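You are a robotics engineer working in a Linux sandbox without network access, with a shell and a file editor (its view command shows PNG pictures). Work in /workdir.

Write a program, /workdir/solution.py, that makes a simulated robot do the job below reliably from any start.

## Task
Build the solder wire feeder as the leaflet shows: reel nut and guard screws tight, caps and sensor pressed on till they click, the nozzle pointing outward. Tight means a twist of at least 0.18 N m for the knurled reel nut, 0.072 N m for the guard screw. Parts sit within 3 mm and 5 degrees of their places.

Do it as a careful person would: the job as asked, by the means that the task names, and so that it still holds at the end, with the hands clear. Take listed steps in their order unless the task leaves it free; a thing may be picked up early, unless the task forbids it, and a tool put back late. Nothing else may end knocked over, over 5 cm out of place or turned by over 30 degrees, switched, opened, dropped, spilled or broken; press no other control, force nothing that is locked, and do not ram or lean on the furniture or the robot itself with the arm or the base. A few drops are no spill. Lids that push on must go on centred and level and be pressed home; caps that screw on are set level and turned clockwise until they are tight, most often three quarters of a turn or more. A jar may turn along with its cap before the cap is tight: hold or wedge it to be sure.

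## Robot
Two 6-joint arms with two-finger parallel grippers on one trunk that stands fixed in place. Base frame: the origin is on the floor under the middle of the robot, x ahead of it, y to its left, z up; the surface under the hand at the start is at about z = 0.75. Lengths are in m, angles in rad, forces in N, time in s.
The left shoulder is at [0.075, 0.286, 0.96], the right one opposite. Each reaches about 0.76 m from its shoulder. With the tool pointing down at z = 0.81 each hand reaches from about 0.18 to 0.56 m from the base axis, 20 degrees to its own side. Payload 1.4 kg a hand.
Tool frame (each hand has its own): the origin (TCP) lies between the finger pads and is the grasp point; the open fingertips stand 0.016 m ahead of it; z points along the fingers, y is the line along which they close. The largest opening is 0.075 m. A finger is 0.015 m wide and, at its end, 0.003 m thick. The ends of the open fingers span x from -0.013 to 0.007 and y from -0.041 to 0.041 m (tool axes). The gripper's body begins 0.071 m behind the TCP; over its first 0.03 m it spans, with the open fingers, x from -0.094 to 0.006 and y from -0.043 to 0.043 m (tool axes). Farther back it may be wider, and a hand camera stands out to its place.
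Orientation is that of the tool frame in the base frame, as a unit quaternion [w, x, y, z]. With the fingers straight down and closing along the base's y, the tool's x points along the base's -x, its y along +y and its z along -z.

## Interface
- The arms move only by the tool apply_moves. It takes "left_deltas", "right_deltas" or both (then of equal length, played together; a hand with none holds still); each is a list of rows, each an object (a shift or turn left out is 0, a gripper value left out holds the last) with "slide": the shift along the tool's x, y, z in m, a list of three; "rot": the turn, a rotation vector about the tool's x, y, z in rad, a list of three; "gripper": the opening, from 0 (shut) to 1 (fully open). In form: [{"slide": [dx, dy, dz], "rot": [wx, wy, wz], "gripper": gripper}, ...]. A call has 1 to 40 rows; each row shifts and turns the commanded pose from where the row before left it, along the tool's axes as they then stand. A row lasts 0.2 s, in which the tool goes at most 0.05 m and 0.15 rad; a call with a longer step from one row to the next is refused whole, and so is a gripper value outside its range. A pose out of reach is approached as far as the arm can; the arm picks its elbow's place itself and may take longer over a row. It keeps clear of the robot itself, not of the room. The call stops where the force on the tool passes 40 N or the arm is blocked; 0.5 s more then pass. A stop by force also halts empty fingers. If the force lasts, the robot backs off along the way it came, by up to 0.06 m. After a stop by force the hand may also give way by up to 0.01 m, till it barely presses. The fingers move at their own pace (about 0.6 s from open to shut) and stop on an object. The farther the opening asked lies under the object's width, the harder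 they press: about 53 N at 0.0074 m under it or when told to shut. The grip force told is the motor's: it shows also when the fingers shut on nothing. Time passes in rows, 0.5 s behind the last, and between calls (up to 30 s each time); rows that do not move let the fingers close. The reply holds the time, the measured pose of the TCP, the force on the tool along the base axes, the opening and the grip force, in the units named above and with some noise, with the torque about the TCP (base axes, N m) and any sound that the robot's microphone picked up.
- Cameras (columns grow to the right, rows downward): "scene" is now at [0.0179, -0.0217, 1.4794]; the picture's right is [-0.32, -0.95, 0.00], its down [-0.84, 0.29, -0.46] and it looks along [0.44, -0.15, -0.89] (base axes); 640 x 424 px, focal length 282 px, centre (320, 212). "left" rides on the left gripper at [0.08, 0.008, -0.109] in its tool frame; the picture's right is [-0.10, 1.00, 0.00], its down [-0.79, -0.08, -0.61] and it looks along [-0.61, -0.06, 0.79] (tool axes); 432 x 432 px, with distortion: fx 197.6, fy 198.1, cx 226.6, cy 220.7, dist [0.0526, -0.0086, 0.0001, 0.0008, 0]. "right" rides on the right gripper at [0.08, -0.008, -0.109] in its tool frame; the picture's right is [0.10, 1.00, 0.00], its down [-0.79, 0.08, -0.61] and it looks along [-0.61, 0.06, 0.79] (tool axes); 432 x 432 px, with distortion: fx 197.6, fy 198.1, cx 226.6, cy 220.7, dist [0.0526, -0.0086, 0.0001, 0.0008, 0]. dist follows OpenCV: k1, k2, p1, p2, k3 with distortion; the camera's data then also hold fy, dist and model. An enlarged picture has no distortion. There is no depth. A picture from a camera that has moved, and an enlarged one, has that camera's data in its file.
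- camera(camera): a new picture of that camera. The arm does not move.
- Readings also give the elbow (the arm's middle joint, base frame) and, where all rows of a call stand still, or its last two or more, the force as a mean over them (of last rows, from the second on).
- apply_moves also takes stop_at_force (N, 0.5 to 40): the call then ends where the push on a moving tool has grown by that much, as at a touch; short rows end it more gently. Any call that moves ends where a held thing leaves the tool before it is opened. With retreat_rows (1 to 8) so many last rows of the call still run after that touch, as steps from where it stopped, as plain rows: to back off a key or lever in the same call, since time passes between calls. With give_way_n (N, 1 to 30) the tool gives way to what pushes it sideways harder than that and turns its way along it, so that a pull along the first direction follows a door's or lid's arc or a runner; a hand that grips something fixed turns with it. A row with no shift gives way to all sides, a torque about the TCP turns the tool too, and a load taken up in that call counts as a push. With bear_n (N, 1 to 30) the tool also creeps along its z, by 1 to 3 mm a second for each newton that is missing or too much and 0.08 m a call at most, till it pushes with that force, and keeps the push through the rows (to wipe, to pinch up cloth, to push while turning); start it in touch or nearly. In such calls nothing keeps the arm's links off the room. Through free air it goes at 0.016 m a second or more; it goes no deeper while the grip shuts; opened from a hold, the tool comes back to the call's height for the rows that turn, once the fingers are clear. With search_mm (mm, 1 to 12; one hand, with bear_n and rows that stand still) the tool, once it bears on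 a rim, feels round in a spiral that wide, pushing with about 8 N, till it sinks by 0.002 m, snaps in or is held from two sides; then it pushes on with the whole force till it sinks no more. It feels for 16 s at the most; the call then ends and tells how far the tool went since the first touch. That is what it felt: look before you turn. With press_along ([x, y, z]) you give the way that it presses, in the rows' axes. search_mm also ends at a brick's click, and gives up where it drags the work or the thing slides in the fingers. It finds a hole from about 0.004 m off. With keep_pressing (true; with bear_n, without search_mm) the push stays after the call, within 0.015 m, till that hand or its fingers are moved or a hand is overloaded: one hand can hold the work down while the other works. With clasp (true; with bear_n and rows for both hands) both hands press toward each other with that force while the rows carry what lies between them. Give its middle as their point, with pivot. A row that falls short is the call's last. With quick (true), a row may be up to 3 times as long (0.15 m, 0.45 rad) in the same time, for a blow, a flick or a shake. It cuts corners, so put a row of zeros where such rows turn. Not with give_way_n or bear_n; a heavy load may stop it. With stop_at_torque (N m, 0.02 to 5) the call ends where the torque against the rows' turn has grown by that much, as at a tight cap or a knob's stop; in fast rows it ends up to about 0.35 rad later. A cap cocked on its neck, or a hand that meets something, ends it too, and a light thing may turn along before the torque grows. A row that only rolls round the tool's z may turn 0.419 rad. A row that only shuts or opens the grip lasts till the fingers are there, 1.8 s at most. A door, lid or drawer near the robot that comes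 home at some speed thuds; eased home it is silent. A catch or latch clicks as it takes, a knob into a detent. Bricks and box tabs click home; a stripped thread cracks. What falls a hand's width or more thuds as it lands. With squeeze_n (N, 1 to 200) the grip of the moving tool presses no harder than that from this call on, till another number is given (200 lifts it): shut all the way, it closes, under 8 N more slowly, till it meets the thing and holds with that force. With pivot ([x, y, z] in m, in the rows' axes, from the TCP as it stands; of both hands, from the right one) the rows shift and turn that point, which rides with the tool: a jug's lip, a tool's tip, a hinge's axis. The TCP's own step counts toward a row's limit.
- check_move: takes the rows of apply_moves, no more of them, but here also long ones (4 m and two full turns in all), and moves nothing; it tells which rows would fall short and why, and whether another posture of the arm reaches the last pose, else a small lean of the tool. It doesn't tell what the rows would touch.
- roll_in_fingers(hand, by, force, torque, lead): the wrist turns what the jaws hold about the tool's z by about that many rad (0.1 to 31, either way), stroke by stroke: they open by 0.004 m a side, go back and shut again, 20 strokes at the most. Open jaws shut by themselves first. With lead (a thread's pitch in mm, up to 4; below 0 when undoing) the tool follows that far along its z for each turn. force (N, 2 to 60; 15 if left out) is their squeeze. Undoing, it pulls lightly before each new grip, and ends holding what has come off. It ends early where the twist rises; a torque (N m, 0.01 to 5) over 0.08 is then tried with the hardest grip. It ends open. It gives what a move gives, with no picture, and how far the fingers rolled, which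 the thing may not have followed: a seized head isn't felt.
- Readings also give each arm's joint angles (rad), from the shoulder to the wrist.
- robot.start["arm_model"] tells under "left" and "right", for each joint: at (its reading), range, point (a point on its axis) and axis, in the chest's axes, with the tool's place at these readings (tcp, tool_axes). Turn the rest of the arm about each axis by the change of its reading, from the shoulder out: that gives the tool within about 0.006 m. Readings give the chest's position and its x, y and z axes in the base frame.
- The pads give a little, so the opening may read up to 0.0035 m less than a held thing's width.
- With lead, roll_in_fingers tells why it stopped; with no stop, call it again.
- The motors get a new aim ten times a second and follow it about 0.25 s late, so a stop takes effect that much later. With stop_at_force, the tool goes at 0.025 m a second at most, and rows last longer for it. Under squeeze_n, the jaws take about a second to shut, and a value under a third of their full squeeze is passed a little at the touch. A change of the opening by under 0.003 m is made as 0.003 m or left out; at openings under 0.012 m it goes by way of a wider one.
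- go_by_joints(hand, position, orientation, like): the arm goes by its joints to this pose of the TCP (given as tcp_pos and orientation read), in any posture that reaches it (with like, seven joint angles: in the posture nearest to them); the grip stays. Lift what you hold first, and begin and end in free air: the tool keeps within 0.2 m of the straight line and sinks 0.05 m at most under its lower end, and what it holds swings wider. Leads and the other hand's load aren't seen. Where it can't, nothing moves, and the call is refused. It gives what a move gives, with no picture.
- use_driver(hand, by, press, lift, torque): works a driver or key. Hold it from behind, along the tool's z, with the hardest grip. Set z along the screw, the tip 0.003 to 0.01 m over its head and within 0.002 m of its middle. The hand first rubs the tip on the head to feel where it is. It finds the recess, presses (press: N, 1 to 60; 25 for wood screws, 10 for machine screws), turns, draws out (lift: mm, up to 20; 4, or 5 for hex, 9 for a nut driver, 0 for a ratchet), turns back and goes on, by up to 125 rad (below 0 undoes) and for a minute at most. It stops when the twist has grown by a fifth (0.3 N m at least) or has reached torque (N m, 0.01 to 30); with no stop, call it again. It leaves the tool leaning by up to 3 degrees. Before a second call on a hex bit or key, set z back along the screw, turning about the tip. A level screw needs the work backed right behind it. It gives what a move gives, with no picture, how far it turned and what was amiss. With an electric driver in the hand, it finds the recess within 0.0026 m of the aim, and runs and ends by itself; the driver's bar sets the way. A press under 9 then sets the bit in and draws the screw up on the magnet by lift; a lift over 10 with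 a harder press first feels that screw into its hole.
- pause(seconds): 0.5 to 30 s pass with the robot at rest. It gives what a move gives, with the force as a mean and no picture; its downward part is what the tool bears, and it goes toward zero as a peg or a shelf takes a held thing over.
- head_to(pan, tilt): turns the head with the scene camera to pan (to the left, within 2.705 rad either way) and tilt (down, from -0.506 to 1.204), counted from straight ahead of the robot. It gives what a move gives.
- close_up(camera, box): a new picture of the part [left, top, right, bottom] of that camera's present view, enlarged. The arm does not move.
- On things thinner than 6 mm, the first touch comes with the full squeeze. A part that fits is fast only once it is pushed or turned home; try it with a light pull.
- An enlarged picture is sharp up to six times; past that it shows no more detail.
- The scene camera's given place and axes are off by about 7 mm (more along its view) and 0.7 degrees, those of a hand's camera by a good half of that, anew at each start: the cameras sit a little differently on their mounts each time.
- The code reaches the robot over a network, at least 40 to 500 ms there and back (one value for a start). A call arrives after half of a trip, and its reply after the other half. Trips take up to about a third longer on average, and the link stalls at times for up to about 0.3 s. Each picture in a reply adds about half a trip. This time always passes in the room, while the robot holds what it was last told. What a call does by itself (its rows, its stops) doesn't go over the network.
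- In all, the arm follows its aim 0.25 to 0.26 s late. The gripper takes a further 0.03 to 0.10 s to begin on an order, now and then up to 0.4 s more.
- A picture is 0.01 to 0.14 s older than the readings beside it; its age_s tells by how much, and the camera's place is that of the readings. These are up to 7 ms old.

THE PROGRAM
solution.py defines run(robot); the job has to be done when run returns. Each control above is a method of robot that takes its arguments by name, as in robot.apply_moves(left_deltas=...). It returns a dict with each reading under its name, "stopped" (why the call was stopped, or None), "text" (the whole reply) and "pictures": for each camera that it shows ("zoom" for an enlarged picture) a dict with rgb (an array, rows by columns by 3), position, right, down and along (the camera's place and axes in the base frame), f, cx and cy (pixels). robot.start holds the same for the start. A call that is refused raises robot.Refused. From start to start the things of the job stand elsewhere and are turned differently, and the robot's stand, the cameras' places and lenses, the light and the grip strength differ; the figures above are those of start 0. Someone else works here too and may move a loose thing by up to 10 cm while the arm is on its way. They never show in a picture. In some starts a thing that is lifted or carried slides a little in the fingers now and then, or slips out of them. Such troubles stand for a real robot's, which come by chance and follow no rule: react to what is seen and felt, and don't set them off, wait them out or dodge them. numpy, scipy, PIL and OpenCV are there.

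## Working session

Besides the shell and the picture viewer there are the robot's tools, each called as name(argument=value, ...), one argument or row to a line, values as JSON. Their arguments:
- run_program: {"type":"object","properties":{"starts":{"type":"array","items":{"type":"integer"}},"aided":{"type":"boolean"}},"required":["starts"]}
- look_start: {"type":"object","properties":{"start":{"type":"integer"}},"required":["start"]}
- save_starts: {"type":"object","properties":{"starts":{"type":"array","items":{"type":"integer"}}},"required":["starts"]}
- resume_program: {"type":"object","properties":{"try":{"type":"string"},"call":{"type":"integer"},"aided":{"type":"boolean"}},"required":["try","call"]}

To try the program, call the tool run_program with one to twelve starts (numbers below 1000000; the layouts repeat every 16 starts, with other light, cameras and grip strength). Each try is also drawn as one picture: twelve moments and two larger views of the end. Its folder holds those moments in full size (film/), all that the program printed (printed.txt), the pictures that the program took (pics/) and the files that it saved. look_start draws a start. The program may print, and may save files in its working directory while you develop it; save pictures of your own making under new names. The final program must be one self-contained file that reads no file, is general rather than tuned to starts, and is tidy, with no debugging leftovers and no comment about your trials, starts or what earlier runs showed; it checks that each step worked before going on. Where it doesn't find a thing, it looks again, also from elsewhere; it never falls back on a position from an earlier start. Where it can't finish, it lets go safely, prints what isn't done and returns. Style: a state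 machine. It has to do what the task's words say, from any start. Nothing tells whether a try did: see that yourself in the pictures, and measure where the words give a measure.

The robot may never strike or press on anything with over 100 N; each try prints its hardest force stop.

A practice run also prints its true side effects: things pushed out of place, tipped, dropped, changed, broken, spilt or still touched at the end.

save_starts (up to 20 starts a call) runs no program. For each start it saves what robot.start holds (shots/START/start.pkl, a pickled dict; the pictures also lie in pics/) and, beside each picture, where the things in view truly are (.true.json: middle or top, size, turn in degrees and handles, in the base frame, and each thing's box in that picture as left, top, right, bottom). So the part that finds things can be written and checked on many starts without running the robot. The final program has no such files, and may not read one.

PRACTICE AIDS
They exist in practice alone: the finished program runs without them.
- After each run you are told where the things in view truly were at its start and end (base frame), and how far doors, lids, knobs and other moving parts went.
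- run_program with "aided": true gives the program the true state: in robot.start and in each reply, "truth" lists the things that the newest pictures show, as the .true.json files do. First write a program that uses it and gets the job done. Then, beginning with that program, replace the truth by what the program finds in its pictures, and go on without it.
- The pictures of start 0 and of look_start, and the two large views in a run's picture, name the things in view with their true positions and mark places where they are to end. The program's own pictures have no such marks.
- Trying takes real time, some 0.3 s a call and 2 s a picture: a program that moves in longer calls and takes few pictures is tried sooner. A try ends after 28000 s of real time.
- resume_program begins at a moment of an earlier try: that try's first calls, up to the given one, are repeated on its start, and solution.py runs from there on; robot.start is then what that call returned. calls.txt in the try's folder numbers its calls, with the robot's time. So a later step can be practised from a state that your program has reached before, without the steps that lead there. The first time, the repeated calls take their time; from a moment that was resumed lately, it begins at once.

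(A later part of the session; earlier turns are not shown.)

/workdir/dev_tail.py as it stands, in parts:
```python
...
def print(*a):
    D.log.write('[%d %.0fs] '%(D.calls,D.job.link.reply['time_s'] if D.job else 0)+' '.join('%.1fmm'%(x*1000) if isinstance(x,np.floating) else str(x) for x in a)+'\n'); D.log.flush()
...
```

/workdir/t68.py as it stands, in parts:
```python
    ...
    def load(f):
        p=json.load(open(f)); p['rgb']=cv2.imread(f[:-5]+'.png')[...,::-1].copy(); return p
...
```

run_program(
  starts=[101,104,106,108],
)

```text
start 101: the program ran to its end; ended at 1858 s after 608 calls; force stops 0; side effects: none; picture: runs/046_start101/film.png
truly, at the start (base frame, m): feeder chassis middle [0.462, -0.236, 0.806], turned 10.0 degrees; brake disc middle [0.435, -0.023, 0.754], turned 148.0 degrees; solder wire reel middle [0.26, -0.129, 0.768], turned 53.0 degrees; reel collar middle [0.307, -0.284, 0.755], turned -88.0 degrees; drive roller middle [0.295, -0.211, 0.756], turned 140.0 degrees; pinch roller middle [0.341, -0.378, 0.756], turned 52.0 degrees; inlet guide middle [0.486, 0.162, 0.764], turned 148.0 degrees; outlet nozzle middle [0.564, -0.125, 0.764], turned -31.0 degrees; roller guard middle [0.275, -0.545, 0.754], turned -40.0 degrees; knurled reel nut middle [0.413, -0.133, 0.757], turned -163.0 degrees; roller cap middle [0.408, -0.462, 0.755], turned -58.0 degrees; roller cap middle [0.369, -0.424, 0.755], turned -44.0 degrees; wire sensor middle [0.344, -0.134, 0.758], turned 97.0 degrees; electric cross screwdriver middle [0.514, -0.37, 0.909], turned -90.0 degrees; way bar (green end pushed in: it drives in; red: o middle [0.509, -0.37, 0.858], slid to 0.005 (shut -0.005, open 0.005); electric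 cross screwdriver shaft middle [0.515, -0.369, 0.805], turned to -0.0 degrees (shut 0.0, open 360.0)
truly, at the end (base frame, m): feeder chassis middle [0.462, -0.236, 0.806], turned 11.0 degrees; brake disc middle [0.387, -0.251, 0.802], turned 127.0 degrees; solder wire reel middle [0.387, -0.25, 0.824], turned -12.0 degrees; reel collar middle [0.387, -0.25, 0.847], turned -34.0 degrees; drive roller middle [0.505, -0.216, 0.806], turned 130.0 degrees; pinch roller middle [0.509, -0.24, 0.806], turned 17.0 degrees; inlet guide middle [0.472, -0.235, 0.802], turned 11.0 degrees; outlet nozzle middle [0.556, -0.218, 0.802], turned 11.0 degrees; roller guard middle [0.507, -0.227, 0.83], turned -169.0 degrees; knurled reel nut middle [0.387, -0.25, 0.859], turned 162.0 degrees; wire sensor middle [0.438, -0.241, 0.807], turned 11.0 degrees; guard screw middle [0.5, -0.192, 0.83], turned 21.0 degrees; cross screwdriver middle [0.515, -0.453, 0.851], turned -90.0 degrees; electric cross screwdriver middle [0.513, -0.372, 0.909], turned -85.0 degrees; way bar (green end pushed in: it drives in; red: o middle [0.509, -0.371, 0.858], slid to 0.005 (shut -0.005, open 0.005); electric cross screwdriver shaft middle [0.515, -0.37, 0.805], turned to -0.0 degrees (shut 0.0, open 360.0)
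truly, parts that move: way bar (green end pushed in: it drives in; red: o slides from -5 (shut) to 5 (open) mm: 5 at the start, 5 to 5 on the way, 5 at the end; electric cross screwdriver shaft turns from 0 (shut) to 360 (open) degrees: -0 at the start, -0 to -0 on the way, -0 at the end
  164 s  The pinch roller is on.
  211 s  The drive roller is on.
  268 s  The roller cap is on.
  324 s  The roller cap is on.
  443 s  The sensor is on.
  491 s  The inlet guide is on.
  540 s  The nozzle is on.
  600 s  The guard is on.
  679 s  The guard screw is on.
  762 s  The guard screw is on.
 1063 s  The guard screw is tight.
 1348 s  The guard screw is tight.
 1400 s  The brake disc is on.
 1450 s  The reel is on.
 1508 s  The collar is on.
 1577 s  The reel nut is on.
 1842 s  The reel nut is tight.
The feeder is built.

start 104: the program ran to its end; ended at 1618 s after 600 calls; force stops 0; side effects: none; picture: runs/046_start104/film.png
truly, at the start (base frame, m): feeder chassis middle [0.48, 0.001, 0.806], turned 39.0 degrees; brake disc middle [0.414, 0.378, 0.754], turned 136.0 degrees; solder wire reel middle [0.229, 0.201, 0.768], turned -116.0 degrees; reel collar middle [0.304, 0.058, 0.755], turned 15.0 degrees; drive roller middle [0.382, 0.21, 0.756], turned 19.0 degrees; pinch roller middle [0.374, 0.088, 0.756], turned -179.0 degrees; inlet guide middle [0.288, 0.247, 0.764], turned 69.0 degrees; outlet nozzle middle [0.497, 0.205, 0.764], turned 28.0 degrees; roller guard middle [0.502, -0.197, 0.754], turned -134.0 degrees; knurled reel nut middle [0.301, 0.311, 0.757], turned -37.0 degrees; roller cap middle [0.609, -0.175, 0.755], turned 49.0 degrees; roller cap middle [0.576, -0.144, 0.755], turned -93.0 degrees; wire sensor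 middle [0.321, 0.353, 0.758], turned 50.0 degrees; guard screw middle [0.54, -0.083, 0.753], turned -111.0 degrees; feeder leaflet middle [0.633, 0.395, 0.883], turned -47.0 degrees
truly, at the end (base frame, m): feeder chassis middle [0.48, 0.001, 0.806], turned 39.0 degrees; brake disc middle [0.414, 0.378, 0.754], turned 136.0 degrees; solder wire reel middle [0.229, 0.201, 0.768], turned -116.0 degrees; reel collar middle [0.305, 0.045, 0.755], turned -9.0 degrees; drive roller middle [0.509, 0.039, 0.806], turned 39.0 degrees; pinch roller middle [0.524, 0.02, 0.806], turned -124.0 degrees; inlet guide middle [0.488, 0.007, 0.802], turned 39.0 degrees; outlet nozzle middle [0.555, 0.061, 0.802], turned 39.0 degrees; roller guard middle [0.516, 0.03, 0.83], turned -141.0 degrees; knurled reel nut middle [0.301, 0.311, 0.757], turned -37.0 degrees; roller cap middle [0.508, 0.039, 0.817], turned 118.0 degrees; roller cap middle [0.524, 0.02, 0.817], turned -111.0 degrees; wire sensor middle [0.462, -0.014, 0.807], turned 39.0 degrees
truly, parts that move: way bar (green end pushed in: it drives in; red: o slides from -5 (shut) to 5 (open) mm: 5 at the start, 5 to 5 on the way, 5 at the end; electric cross screwdriver shaft turns from 0 (shut) to 360 (open) degrees: -0 at the start, -0 to -0 on the way, -0 at the end
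  148 s  The pinch roller is on.
  193 s  The drive roller is on.
  250 s  The roller cap is on.
  299 s  The roller cap is on.
  422 s  The sensor hasn't gone on.
  443 s  The sensor hasn't gone on.
  470 s  The sensor is on.
  508 s  The inlet guide is on.
  547 s  The nozzle is on.
  600 s  The guard is on.
  722 s  The guard screw is on.
  778 s  The grip on the guard screw didn't work out.
  791 s  The guard screw isn't to be had where it was seen.
  841 s  The guard screw isn't to be had where it was seen.
  957 s  The guard screw isn't to be had where it was seen.
 1000 s  The guard screw isn't to be had where it was seen.
 1046 s  The guard screw isn't to be had where it was seen.
 1150 s  The guard screw isn't to be had where it was seen.
 1300 s  The grip on the guard screw didn't work out.
 1315 s  The guard screw isn't to be had where it was seen.
 1426 s  The grip on the guard screw didn't work out.
 1458 s  The grip on the guard screw didn't work out.
 1478 s  The guard screw isn't to be had where it was seen.
 1582 s  The grip on the guard screw didn't work out.
Stopped: the guard screw can't be picked up. Not done: fit the guard screw, tighten the guard screw, tighten the guard screw, fit the brake disc, fit the reel, fit the collar, fit the reel nut, tighten the reel nut.

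start 106: the program ran to its end; ended at 1861 s after 733 calls; force stops 0; side effects: none; picture: runs/046_start106/film.png
truly, at the start (base frame, m): feeder chassis middle [0.461, -0.128, 0.806], turned 31.0 degrees; brake disc middle [0.217, 0.102, 0.754], turned -153.0 degrees; solder wire reel middle [0.355, 0.103, 0.768], turned -87.0 degrees; reel collar middle [0.569, 0.156, 0.755], turned 58.0 degrees; drive roller middle [0.279, -0.316, 0.756], turned -176.0 degrees; pinch roller middle [0.305, -0.199, 0.756], turned -53.0 degrees; inlet guide middle [0.291, -0.02, 0.764], turned -88.0 degrees; outlet nozzle middle [0.487, 0.13, 0.764], turned -71.0 degrees; roller guard middle [0.282, -0.413, 0.754], turned 139.0 degrees; knurled reel nut middle [0.474, 0.002, 0.757], turned 84.0 degrees; roller cap middle [0.3, -0.489, 0.755], turned 168.0 degrees; roller cap middle [0.217, -0.29, 0.755], turned -17.0 degrees; wire sensor middle [0.304, 0.234, 0.758], turned 104.0 degrees; guard screw middle [0.356, -0.435, 0.753], turned -83.0 degrees; guard screw middle [0.349, -0.262, 0.753], turned 170.0 degrees; electric cross screwdriver middle [0.514, -0.32, 0.909], turned -90.0 degrees
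truly, at the end (base frame, m): feeder chassis middle [0.461, -0.128, 0.806], turned 31.0 degrees; brake disc middle [0.396, -0.166, 0.802], turned 162.0 degrees; solder wire reel middle [0.396, -0.167, 0.824], turned -87.0 degrees; reel collar middle [0.396, -0.167, 0.847], turned 13.0 degrees; inlet guide middle [0.47, -0.123, 0.802], turned -149.0 degrees; outlet nozzle middle [0.543, -0.079, 0.802], turned 31.0 degrees; roller guard middle [0.501, -0.104, 0.83], turned -150.0 degrees; knurled reel nut middle [0.396, -0.167, 0.859], turned 25.0 degrees; wire sensor middle [0.441, -0.14, 0.807], turned 31.0 degrees; cross screwdriver middle [0.515, -0.403, 0.851], turned -90.0 degrees; electric cross screwdriver middle [0.514, -0.32, 0.909], turned -90.0 degrees; way bar (green end pushed in: it drives in; red: o middle [0.509, -0.32, 0.858], slid to 0.005 (shut -0.005, open 0.005); electric cross screwdriver shaft middle [0.515, -0.32, 0.805], turned to -0.0 degrees (shut 0.0, open 360.0)
truly, parts that move: way bar (green end pushed in: it drives in; red: o slides from -5 (shut) to 5 (open) mm: 5 at the start, 5 to 5 on the way, 5 at the end; electric cross screwdriver shaft turns from 0 (shut) to 360 (open) degrees: -0 at the start, -0 to -0 on the way, -0 at the end
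  126 s  The pinch roller is on.
  166 s  The drive roller is on.
  213 s  The roller cap is on.
  253 s  The roller cap is on.
  368 s  The sensor is on.
  401 s  The inlet guide is on.
  470 s  The nozzle is on.
  513 s  The guard is on.
  592 s  The guard screw hasn't gone on.
  637 s  The guard screw is on.
  729 s  The guard screw hasn't gone on.
  767 s  The guard screw is on.
 1060 s  The guard screw is tight.
 1353 s  The guard screw is tight.
 1398 s  The brake disc is on.
 1451 s  The reel is on.
 1502 s  The collar hasn't gone on.
 1521 s  The collar hasn't gone on.
 1546 s  The collar is on.
 1617 s  The reel nut is on.
 1848 s  The reel nut is tight.
The feeder is built.

start 108: the program ran to its end; ended at 1730 s after 611 calls; force stops 0; side effects: none; picture: runs/046_start108/film.png
truly, at the start (base frame, m): feeder chassis middle [0.418, -0.284, 0.806], turned 176.0 degrees; brake disc middle [0.519, -0.168, 0.754], turned 90.0 degrees; solder wire reel middle [0.619, -0.19, 0.768], turned -25.0 degrees; reel collar middle [0.441, 0.008, 0.755], turned 12.0 degrees; drive roller middle [0.443, -0.158, 0.756], turned 28.0 degrees; pinch roller middle [0.473, -0.415, 0.756], turned -47.0 degrees; inlet guide middle [0.479, 0.056, 0.764], turned -114.0 degrees; outlet nozzle middle [0.361, 0.036, 0.764], turned 34.0 degrees; roller guard middle [0.437, -0.544, 0.754], turned 169.0 degrees; knurled reel nut middle [0.357, -0.105, 0.757], turned -54.0 degrees; roller cap middle [0.414, -0.207, 0.755], turned -90.0 degrees; roller cap middle [0.341, -0.194, 0.755], turned 63.0 degrees; wire sensor middle [0.437, -0.068, 0.758], turned -120.0 degrees; guard screw middle [0.375, -0.547, 0.753], turned -144.0 degrees; electric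 cross screwdriver middle [0.614, -0.42, 0.909], turned -90.0 degrees; way bar (green end pushed in: it drives in; red: o middle [0.609, -0.42, 0.858], slid to 0.005 (shut -0.005, open 0.005)
truly, at the end (base frame, m): feeder chassis middle [0.418, -0.284, 0.806], turned 176.0 degrees; solder wire reel middle [0.493, -0.29, 0.824], turned -44.0 degrees; reel collar middle [0.493, -0.29, 0.847], turned -22.0 degrees; drive roller middle [0.371, -0.293, 0.806], turned -4.0 degrees; pinch roller middle [0.373, -0.269, 0.806], turned 54.0 degrees; inlet guide middle [0.408, -0.284, 0.802], turned 176.0 degrees; outlet nozzle middle [0.322, -0.277, 0.802], turned 176.0 degrees; roller guard middle [0.372, -0.281, 0.83], turned -4.0 degrees; knurled reel nut middle [0.493, -0.29, 0.859], turned 32.0 degrees; roller cap middle [0.373, -0.269, 0.817], turned 115.0 degrees; roller cap middle [0.371, -0.293, 0.817], turned 60.0 degrees; wire sensor middle [0.442, -0.286, 0.807], turned 176.0 degrees; guard screw middle [0.374, -0.245, 0.83], turned -115.0 degrees; guard screw middle [0.369, -0.317, 0.83], turned 70.0 degrees
truly, parts that move: way bar (green end pushed in: it drives in; red: o slides from -5 (shut) to 5 (open) mm: 5 at the start, 5 to 5 on the way, 5 at the end; electric cross screwdriver shaft turns from 0 (shut) to 360 (open) degrees: -0 at the start, -0 to -0 on the way, -0 at the end
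  134 s  The pinch roller is on.
  177 s  The drive roller is on.
  224 s  The roller cap is on.
  267 s  The roller cap is on.
  353 s  The sensor is on.
  390 s  The inlet guide is on.
  434 s  The nozzle is on.
  485 s  The guard is on.
  550 s  The guard screw is on.
  632 s  The guard screw is on.
  899 s  The guard screw is tight.
 1167 s  The guard screw is tight.
 1215 s  The brake disc is on.
 1270 s  The reel is on.
 1321 s  The collar is on.
 1411 s  The reel nut is on.
 1698 s  The reel nut is tight.
The feeder is built.
```

```bash
cd /workdir && export OMP_NUM_THREADS=1 && O=a python t72.py 046_start104 722 1160 7 .5 && O=b python t72.py 046_start104 1160 1600 7 .5; python - <<'E'
import json,glob
for f in glob.glob('/workdir/shots/8/pics/*.true.json'):
    d=json.load(open(f)); d=d if isinstance(d,list) else [v for v in d.values() if isinstance(v,list)][0]
    for t in d:
        if 'screw' in t['name'] or 'collar' in t['name']: print(f[-18:],t)
E
```

```text
35
35
00_scene.true.json {'name': 'reel collar', 'centre': [0.304, 0.058, 0.755], 'size': [0.032, 0.032, 0.01], 'yaw': 15.0, 'tilt': 0, 'foot_top_z': [0.75, 0.76], 'box': [319, 249, 332, 263]}
00_right.true.json {'name': 'reel collar', 'centre': [0.304, 0.058, 0.755], 'size': [0.032, 0.032, 0.01], 'yaw': 15.0, 'tilt': 0, 'foot_top_z': [0.75, 0.76]}
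000_left.true.json {'name': 'reel collar', 'centre': [0.304, 0.058, 0.755], 'size': [0.032, 0.032, 0.01], 'yaw': 15.0, 'tilt': 0, 'foot_top_z': [0.75, 0.76], 'box': [89, 149, 112, 170]}
```

View /workdir/tmp/a.png

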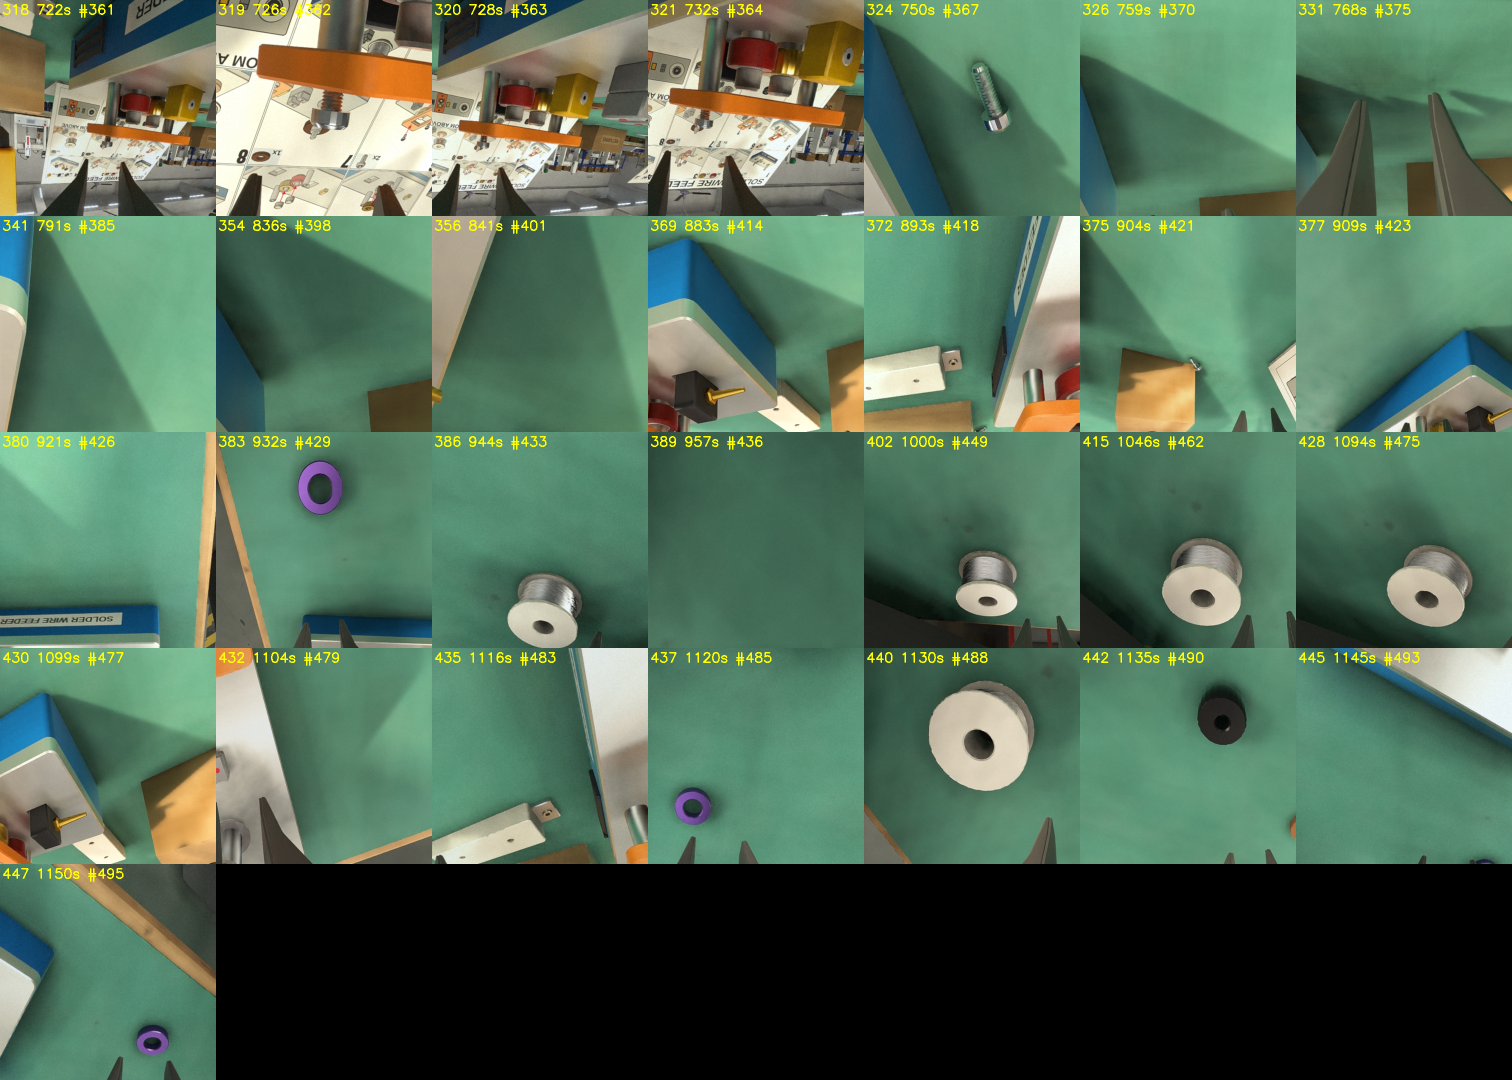

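View /workdir/tmp/b.png

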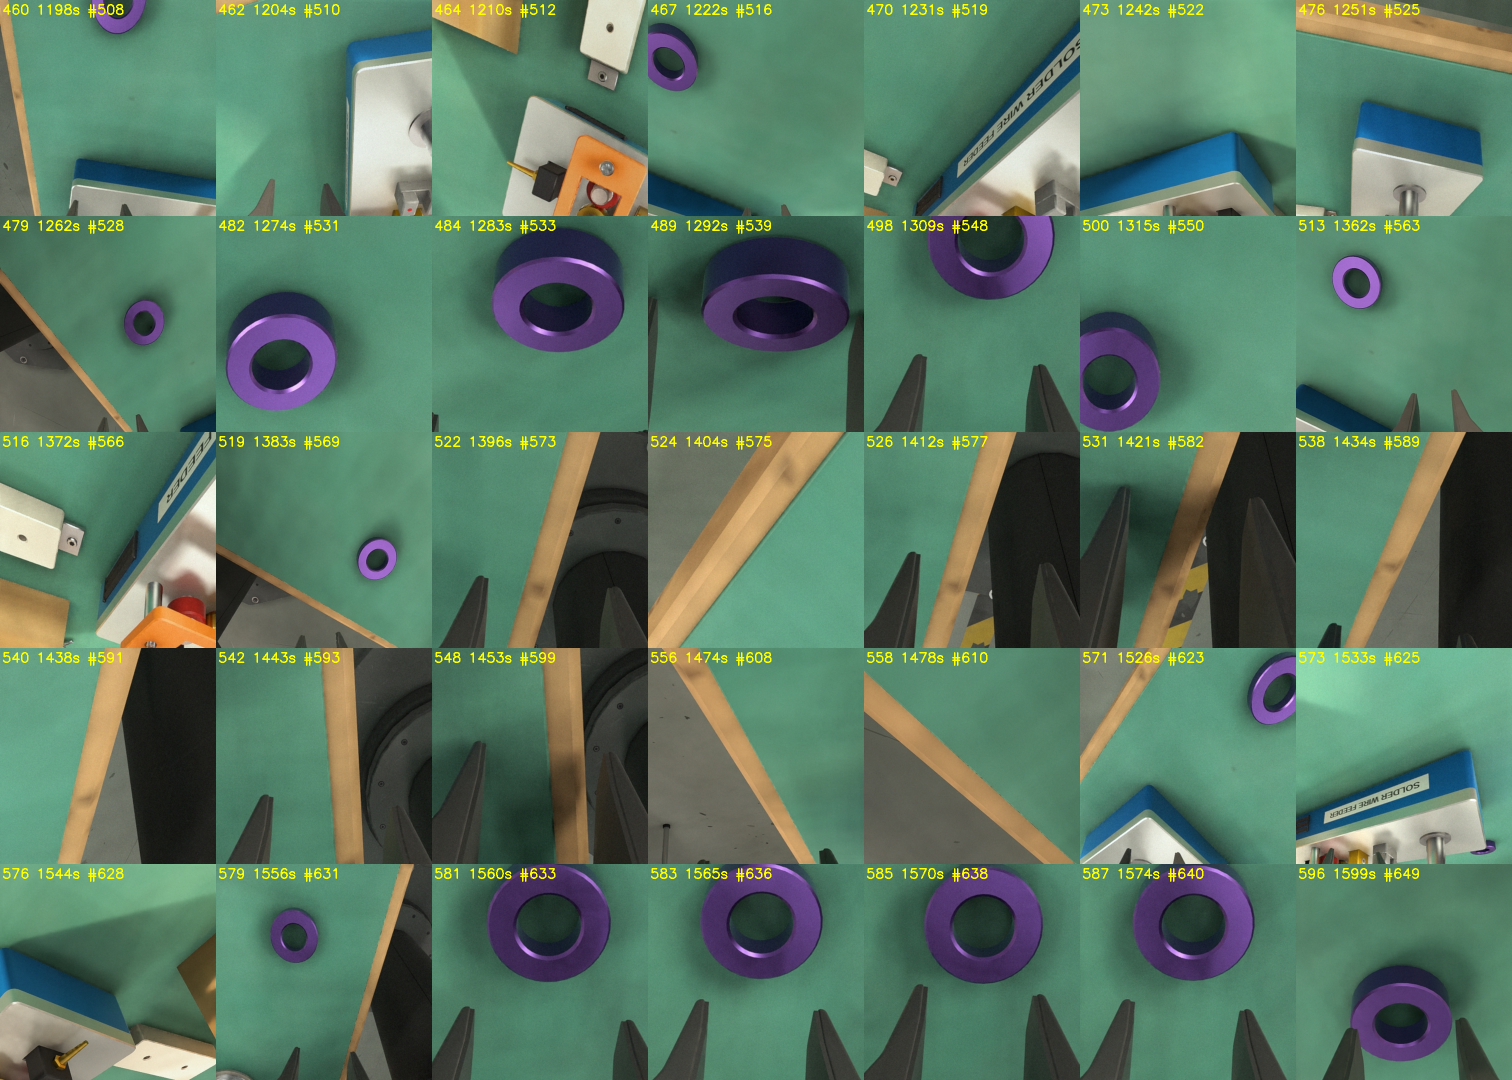

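View /workdir/runs/046_start104/film.png

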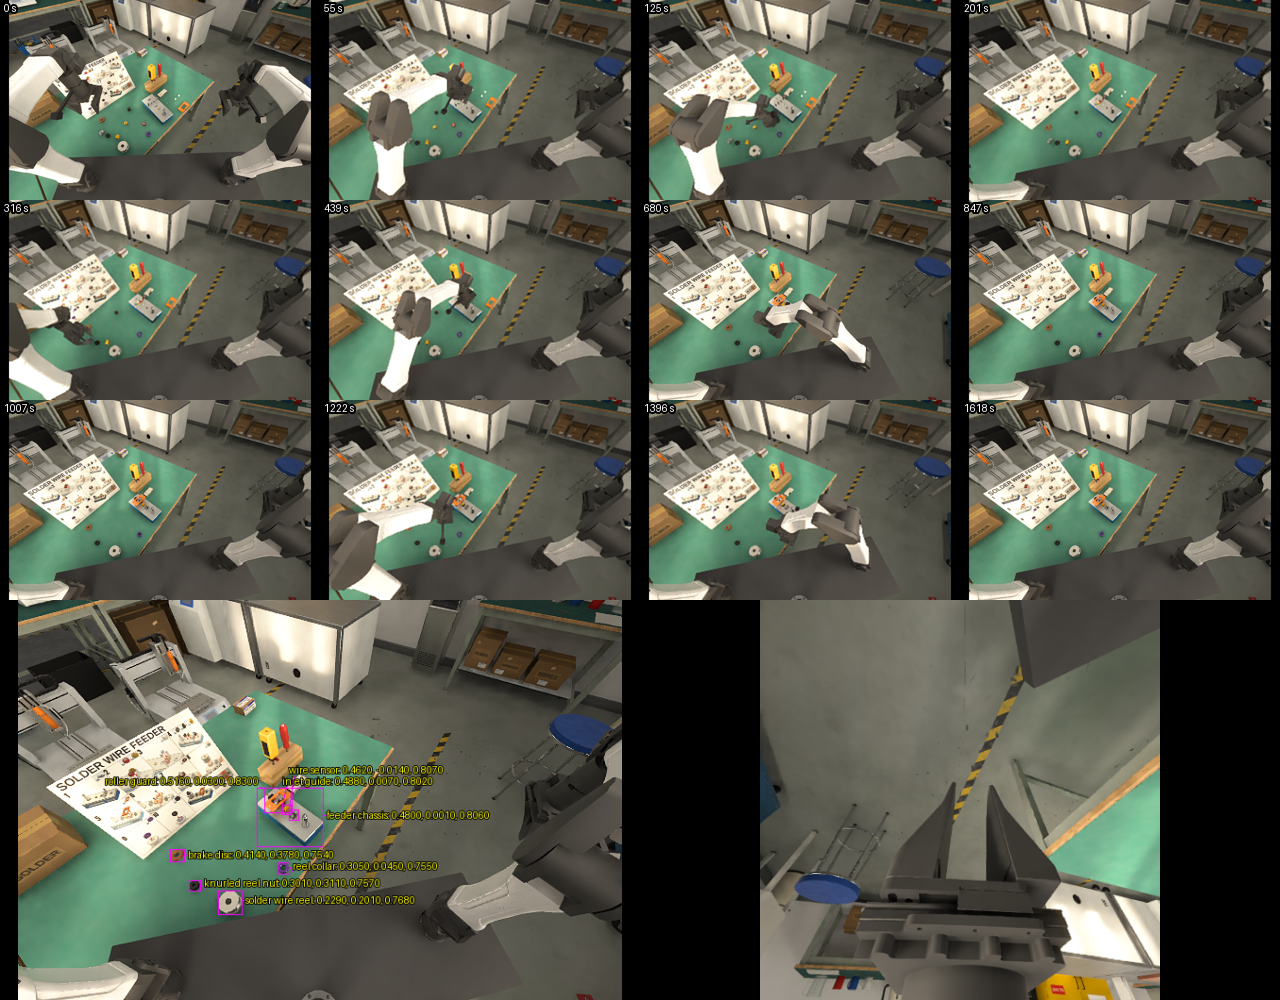

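```bash
cd /workdir && export OMP_NUM_THREADS=1 && cat src/e_find.py | sed -n '1,400p' | grep -v '# DEV' | sed -n '/^def find_tool_stand/,$p'; grep -n "TOOL_STAND" -A6 src/d_models.py | head -30; python - <<'E'
import cv2,glob,numpy as np
r='runs/046_start104/pics/'
ims=[cv2.resize(cv2.imread(glob.glob(r+'%03d_*.png'%k)[0]),(640,640),interpolation=cv2.INTER_CUBIC) for k in (418,421,566)]
cv2.imwrite('tmp/a.png',np.hstack(ims))
E
ls runs/046_start104/pics | sed -n '/^40[2-9]\|^41[0-3]/p' | grep png | tr '\n' ' '
```

```text
def find_tool_stand(coarse, fine, level):
    yellow = blobs((coarse.tints[..., 1] > 0.9) & (coarse.tints[..., 0] > -0.4), 100)
    if not yellow:
        return None
    driver = coarse.on_level(yellow[0].mean(0), level + 0.17) - 0.17 * UP
    guesses = sweep(coarse, TOOL_STAND, shift(*driver), radians(np.arange(0, 360, 5)), 0.04)[:2]
    return best_fit(fine, TOOL_STAND, guesses, SURVEY_LEEWAY, 0.01)


def bench_outline(view, level):
    """The corners of the convex part of the bench top that this view shows."""
    patches = blobs(grown(grown(view.green, -3), 3), 0.03 * view.green.size)
    return view.on_level(cv2.convexHull(np.vstack(patches))[:, 0], level)


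def overlap(one, other):
    """The outline of what two convex outlines on one level share."""
    _, corners = cv2.intersectConvexConvex(np.float32(one[:, :2]), np.float32(other[:, :2]))
    return one if corners is None else np.c_[corners[:, 0], np.full(len(corners), one[0, 2])]


def colour_of(view, inside):
    """The tints of the pixels inside that aren't bench, against those of the bench around them."""
    own, around = inside & ~view.green, view.green & ~inside
    if own.sum() < 6 or around.sum() < 6:
        return None
    return np.median(view.tints[own], axis=0) - np.median(view.tints[around], axis=0)


def likeness(view, kind, fit, others, leniency):
    """How well a part lying on the bench in the fitted pose explains the picture, from 0 to 1."""
    part, mm = [(kind.shape, fit.pose)], view.scale(fit.pose[:3, 3]) * MM
    inside, known = view.mask(part, -0.4 * mm), view.mask(others, 1.5 * mm)
    ring = view.mask(part, 3.5 * mm) & ~view.mask(part, 1.5 * mm) & ~known
    if (inside & ~known).sum() > 0.25 * inside.sum():
        inside &= ~known
    colour = colour_of(view, inside)
    if colour is None or not ring.any():
        return 0.0
    filled = min(1.0, (~view.green[inside]).mean() / 0.65)
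    shown = min(1.0, fit.length / (view.outline(kind.shape, fit.pose)[3].sum() + 1) / 0.5)
    return fit.quality * filled * shown * view.green[ring].mean() / (1 + (kind.mismatch(colour) / leniency) ** 4)


def best_cover(view, image, stencil_of, frame, span, axis, turns, toll=0.0):
    """A screw, shifted across the line of sight and turned about an axis, where its stencil covers most of an image."""
    middle = apply(frame, SCREW.shape.middle)
    mm, pixel = view.scale(middle) * MM, view.pixel(middle)
    low = np.int32(pixel - 14 * mm)
    near = View(dict(rgb=np.zeros((int(28 * mm),) * 2), f=view.f, cx=0.5, cy=0.5), view.camera)
    near.centre = view.centre - low
    column, row = np.meshgrid(*map(np.arange, view.size))
    allowed = np.hypot(column - pixel[0], row - pixel[1]) < span / MM * mm + 1

    def match(turn):
        start = turned(frame, pose(rot(turn * axis)), middle)
        score = cv2.filter2D(np.float32(image), -1, stencil_of(near, start), anchor=(np.int32(pixel) - low).tolist(),
                             borderType=cv2.BORDER_CONSTANT)
        _, best, _, place = cv2.minMaxLoc(np.float32(score * allowed))
        return best - toll * turn ** 2, turn, shift(*view.camera[:3, :2] @ (place - np.int32(pixel)) / mm * MM) @ start

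    best = max(map(match, radians(turns)), key=lambda one: one[0])
    for step in radians((7, 3.5, 1.7)):
        best = max(best, match(best[1] - step), match(best[1] + step), key=lambda one: one[0])
    return best[0], best[2]


def fit_screw(view, frame, span, others):
    """A screw's sides mirror the bench, so its grey core is matched instead of its edges: its likeness and pose."""
    mm = view.scale(frame[:3, 3]) * MM

    def stencil_of(near, place):
        core, whole = near.mask([(SCREW_CORE, place)]), near.mask([(SCREW.shape, place)])
        return (core + 0.3 * (whole & ~core) - 1.2 * (grown(whole, 3 * mm) & ~grown(whole, 0.6 * mm))) / core.sum()

    wood = view.tints[..., 1] > 0.2 + (np.median(view.tints[view.green][:, 1]) if view.green.any() else 0.1)
    grey = cv2.GaussianBlur((1 - view.greenness) * ~wood * ~view.mask(others, mm), (0, 0), 0.3 * mm)
    return best_cover(view, grey, stencil_of, frame, span, UP, np.arange(0, 360, 15) if abs(frame[2, 2]) < 0.9 else [0])


def fit_profile(view, expected, jaws, tool):
    """The pose of a held screw that is seen against the bench along the closing line, or None."""
    fingers = best_fit(view, jaws, [tool], (0.006,) * 3 + (0.03,) * 3, 0.018, reach=8)
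    view.camera = tool @ PROFILE_SHIFT @ inv(fingers.pose) @ view.camera
    mm = view.scale(tool[:3, 3]) * MM
    beside = ~view.mask([(jaws, tool @ PROFILE_SHIFT)], 0.6 * mm)
    _, frame = best_cover(view, (0.65 - view.greenness) * beside,
                          lambda near, place: near.mask([(SCREW.shape, place)]) / mm ** 2,
                          expected, 0.008, tool[:3, 1], np.arange(-45, 46, 9), 3)
    inside, around = (view.mask([(SCREW.shape, frame)], grow * mm) & beside for grow in (0, 4))
    shown, stray = (inside & ~view.green).sum() / mm ** 2, (around & ~inside & ~view.green).sum() / mm ** 2
    return frame if fingers.quality > 0.55 and shown > 6 + 2 * stray else None


def fit_lying(view, kind, frame, span, others, leniency=3):
    """A part near that pose on the bench, at whatever turn: its likeness, with that leniency on colour, and pose."""
    middle, level = apply(frame, kind.shape.middle), apply(frame, kind.shape.cloud)[:, 2].min()
    half = (kind.shape.radius + span + 0.008) * view.scale(middle)
    view = view.cut(view.pixel(middle) - half, view.pixel(middle) + half)
    if kind is SCREW:
        score, place = fit_screw(view, frame, span, others)
        return score, standing(view.eye, kind.shape, place, level)
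    matches = [slide_match(view, kind.shape, turned(frame, rz(yaw), middle), others, span) for yaw in kind.yaws(frame)]
    likeliest = [match for match, _ in sorted(matches, key=lambda one: -one[1])[:3]]
    leeway = (0.01, 0.01, 0.003, 0.008, 0.008, 1e-4 if kind.folds == ROUND and upright(frame) else 0.2)
    reach, fits = np.clip(1.5 * MM * view.scale(middle), 3, 10), []
    for guess in [standing(view.eye, kind.shape, match, level) for match in likeliest] + [likeliest[0], matches[0][0]]:
        start, _ = slide_match(view, kind.shape, guess, others, 0.002)
        expected = standing(view.eye, kind.shape, start, level)
        rough = Fit([view], kind.shape, start, leeway, others, expected, reach=reach)
        fits.append(Fit([view], kind.shape, rough.pose, leeway, others, expected, reach=4))
    fit = max(fits, key=lambda one: one.merit)
    return likeness(view, kind, fit, others, leniency), fit.pose


def fit_resting(view, kind, frame, span, others):
    """A part near that pose on the bench, in that rest or else in another: its likeness and pose."""
    foot = np.r_[apply(frame, kind.shape.middle)[:2], apply(frame, kind.shape.cloud)[:, 2].min()]
    score, seen = fit_lying(view, kind, frame, span, others, 6)
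    for rest in kind.rests:
        if score < 0.62 and rest[2, :3] @ frame[2, :3] < 0.98:
            other, place = fit_lying(view, kind, shift(*foot) @ rest, span, others, 6)
            score, seen = max((score, seen), (other - 0.1, place), key=lambda one: one[0])
    return score, seen


def fit_perched(view, kind, guesses, span, others):
    """A part on the chassis, near one of these poses: its likeness and pose."""
    shape = kind.shape
    matches = sorted(((*slide_match(view, shape, guess, others, span), guess) for guess in guesses), key=lambda one: -one[1])
    starts = [standing(view.eye, shape, frame, apply(guess, shape.cloud)[:, 2].min()) for frame, _, guess in matches[:20]]
    leeway = (0.01,) * 3 + (0.2,) * 3 if kind is GUARD else (0.01, 0.01, 0.001, 0.008, 0.008, 0.2)
    fit = max(fits_from(view, shape, starts, leeway, 0.003, others, 14),
              key=lambda one: one.merit * (1 if kind is GUARD or upright(one.pose) else 0.88))
    colour = colour_of(view, view.mask([(shape, fit.pose)], -2))
    shown = min(1.0, fit.length / (view.outline(shape, fit.pose)[3].sum() + 1) / 0.5)
    return 0.0 if colour is None else fit.quality * shown / (1 + (kind.mismatch(colour) / 4) ** 4), fit.pose


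def fit_held(view, kind, expected, tool, others):
    """A part between the fingers: near where it is expected, or wherever it has slid or swung to."""
    def refined(start, slide, swing):
        skew = 0.06 if kind is SCREW else 0.008
        leeway = (slide, 0.0005, slide, skew, swing, 0.05 if kind.folds == 6 else skew)
        rough = Fit([view], kind.shape, start, leeway, others, axes=tool[:3, :3], reach=14)
        fit = Fit([view], kind.shape, rough.pose, leeway, others, start, tool[:3, :3], reach=4)
        return fit.quality + slide_match(view, kind.shape, fit.pose, others, 0.0)[1], fit

    pads, across = apply(tool, (0, 0, 0.01)), tool[:3, 1]
    askew = np.cross(across, expected[:3, 2])
    swung = [turned(expected, pose(rot(swing * across + skew * askew)), pads)
             for skew in radians((0, 7, -7)[:3 if kind is SCREW else 1]) for swing in radians(np.arange(-40, 41, 8))]
    matches = [slide_match(view, kind.shape, frame, others, 0.008, across) for frame in swung]
    plain = [refined(frame, 0.002, 0.02) for frame in (expected, matches[5][0])]
    slid = [refined(frame, 0.004, 0.1) for frame, _ in sorted(matches, key=lambda one: -one[1])[:3]]
    toll = 1.0 if kind is SCREW else 0.5
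    slid = [(worth - 0.08 - toll * abs(rotvec(fit.pose @ inv(expected)) @ across), fit) for worth, fit in slid]
    _, fit = max(plain + slid, key=lambda one: one[0])
    fit.pose = expected @ kind.nearest_turn(inv(expected) @ fit.pose, np.eye(4))
    return fit


def fit_in_place(view, step, frame, others):
    """The part of a step near that pose: too high or too low, or, if it is the guard, rocked on its posts."""
    shape, fits = step.kind.shape, []
    starts = [shift(z=rise * MM) @ frame for rise in range(-6 if step.pitch else 0, 11, 2)]
    leeway = (0.0007, 0.0007, 0.004, 0.02, 0.02, 0.03)
    if step is GUARD_PLATE:
        starts += [frame @ turned(np.eye(4), ry(side * angle), (side * 4 * MM, 0, 2.5 * MM))
                   for side, angle in product((1, -1), radians(np.arange(4, 33, 4)))]
        leeway = (0.0007, 0.0007, 0.001, 0.02, 0.05, 0.03)
    for start in sorted(starts, key=lambda start: -slide_match(view, shape, start, others, 0.0015)[1])[:3]:
        rough = Fit([view], shape, start, leeway, others, axes=frame[:3, :3], reach=12)
        fits.append(Fit([view], shape, rough.pose, leeway, others, start, frame[:3, :3], reach=4))
    return max(fits, key=lambda fit: fit.quality)


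def grounded(shape, frame, level):
    """That pose, raised or lowered till the shape stands on that level."""
    return shift(z=level - apply(frame, shape.cloud)[:, 2].min()) @ frame


def standing(eye, shape, frame, level):
    """That pose, slid along the line of sight till the shape stands on that level."""
    ray = apply(frame, shape.middle) - eye
    return shift(*ray * (level - apply(frame, shape.cloud)[:, 2].min()) / min(ray[2], -0.01)) @ frame


def tempered(eye, shape, fitted, expected, doubt):
    """A fitted pose, slid along the line of sight toward an expected one: a small thing's size tells its distance badly."""
    ray, miss = apply(fitted, shape.middle) - eye, apply(expected, shape.middle) - apply(fitted, shape.middle)
    blur, way = norm(ray) * 0.1 * MM / shape.radius, unit(ray)
    doubt += 0.6 * norm(np.cross(miss, way))
    return shift(*way * (miss @ way) * blur ** 2 / (blur ** 2 + doubt ** 2)) @ fitted


def within_reach(point):
    return min(norm(point[:2] - shoulder(side)[:2]) for side in (1, -1)) < 0.72 and abs(point[1]) < 0.68


def find_parts(view, kinds, bench, others):
    """The parts of these kinds on the bench outline, as (likeness, kind, pose), and the mask of what is left."""
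    level, found, others, tried = bench[0, 2], [], list(others), set()
    mm = view.scale(view.on_level(view.size / 2, level)) * MM
    for _ in range(2):
        left = view.cover([bench], -1.5 * mm) & ~view.green & ~view.mask(others, 2 * mm)
        for patch in blobs(left, 12 * mm ** 2):
            if patch.tobytes() in tried or np.ptp(patch, axis=0).max() > 150 * mm or not within_reach(
                    view.on_level(patch.mean(0), level)):
                continue
            tried.add(patch.tobytes())
            best = max(readings_of(view, kinds, patch, level, others), key=lambda one: one[0], default=(0,))
            if best[0] > 0.4:
                found.append(best)
                others.append((best[1].shape, best[2], 0.0))
    return sorted(found, key=lambda one: -one[0]), left & ~view.mask(others, 2 * mm)


def readings_of(view, kinds, patch, level, others):
    """What a patch in the picture may be."""
    low, high = patch.min(0), patch.max(0)
    near = view.cut(low - 25, high + 25)
    inside = cv2.fillPoly(np.zeros(near.green.shape, np.uint8), [np.int32(patch + near.centre - view.centre)], 1)
    colour = colour_of(near, inside > 0)
    for kind in kinds:
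        if colour is None or kind.mismatch(colour) > 4:
            continue
        for rank, rest in enumerate(kind.rests):
            height = apply(rest, kind.shape.middle)[2]
            frame = shift(*view.on_level((low + high) / 2, level + height) - apply(rest, kind.shape.middle)) @ rest
            size = cv2.contourArea(cv2.convexHull(np.float32(view.pixel(apply(frame, kind.shape.cloud)))))
            if 0.2 < inside.sum() / size < 2.5:
                span = abs(norm(high - low) / 2 / view.scale(frame[:3, 3]) - kind.shape.radius) + 0.005
                score, place = fit_lying(view, kind, frame, span, others)
                yield score - 0.08 * (rank > 0), kind, place
                if score > 0.7:
                    break


58:TOOL_STAND = Shape([block(70, 191, 0, 71, (0, -42)), block(42, 42, 117, 226, (0, 0), 4, 6),
59-                    cylinder(29, 95, 197, (0, -83), 5, 16), block(33, 83, 0, 18, (-100, -7), 1.5),
60-                    block(22, 111, 0, 2, (-100, -7))], spacing=2.5)
61-
62-
63-def upright(frame):
64-    return frame[2, 2] > 0.9
403_scene.png 404_zoom.png 405_zoom.png 406_zoom.png 407_zoom.png 408_zoom.png 409_zoom.png 410_zoom.png 411_zoom.png 412_zoom.png 
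```

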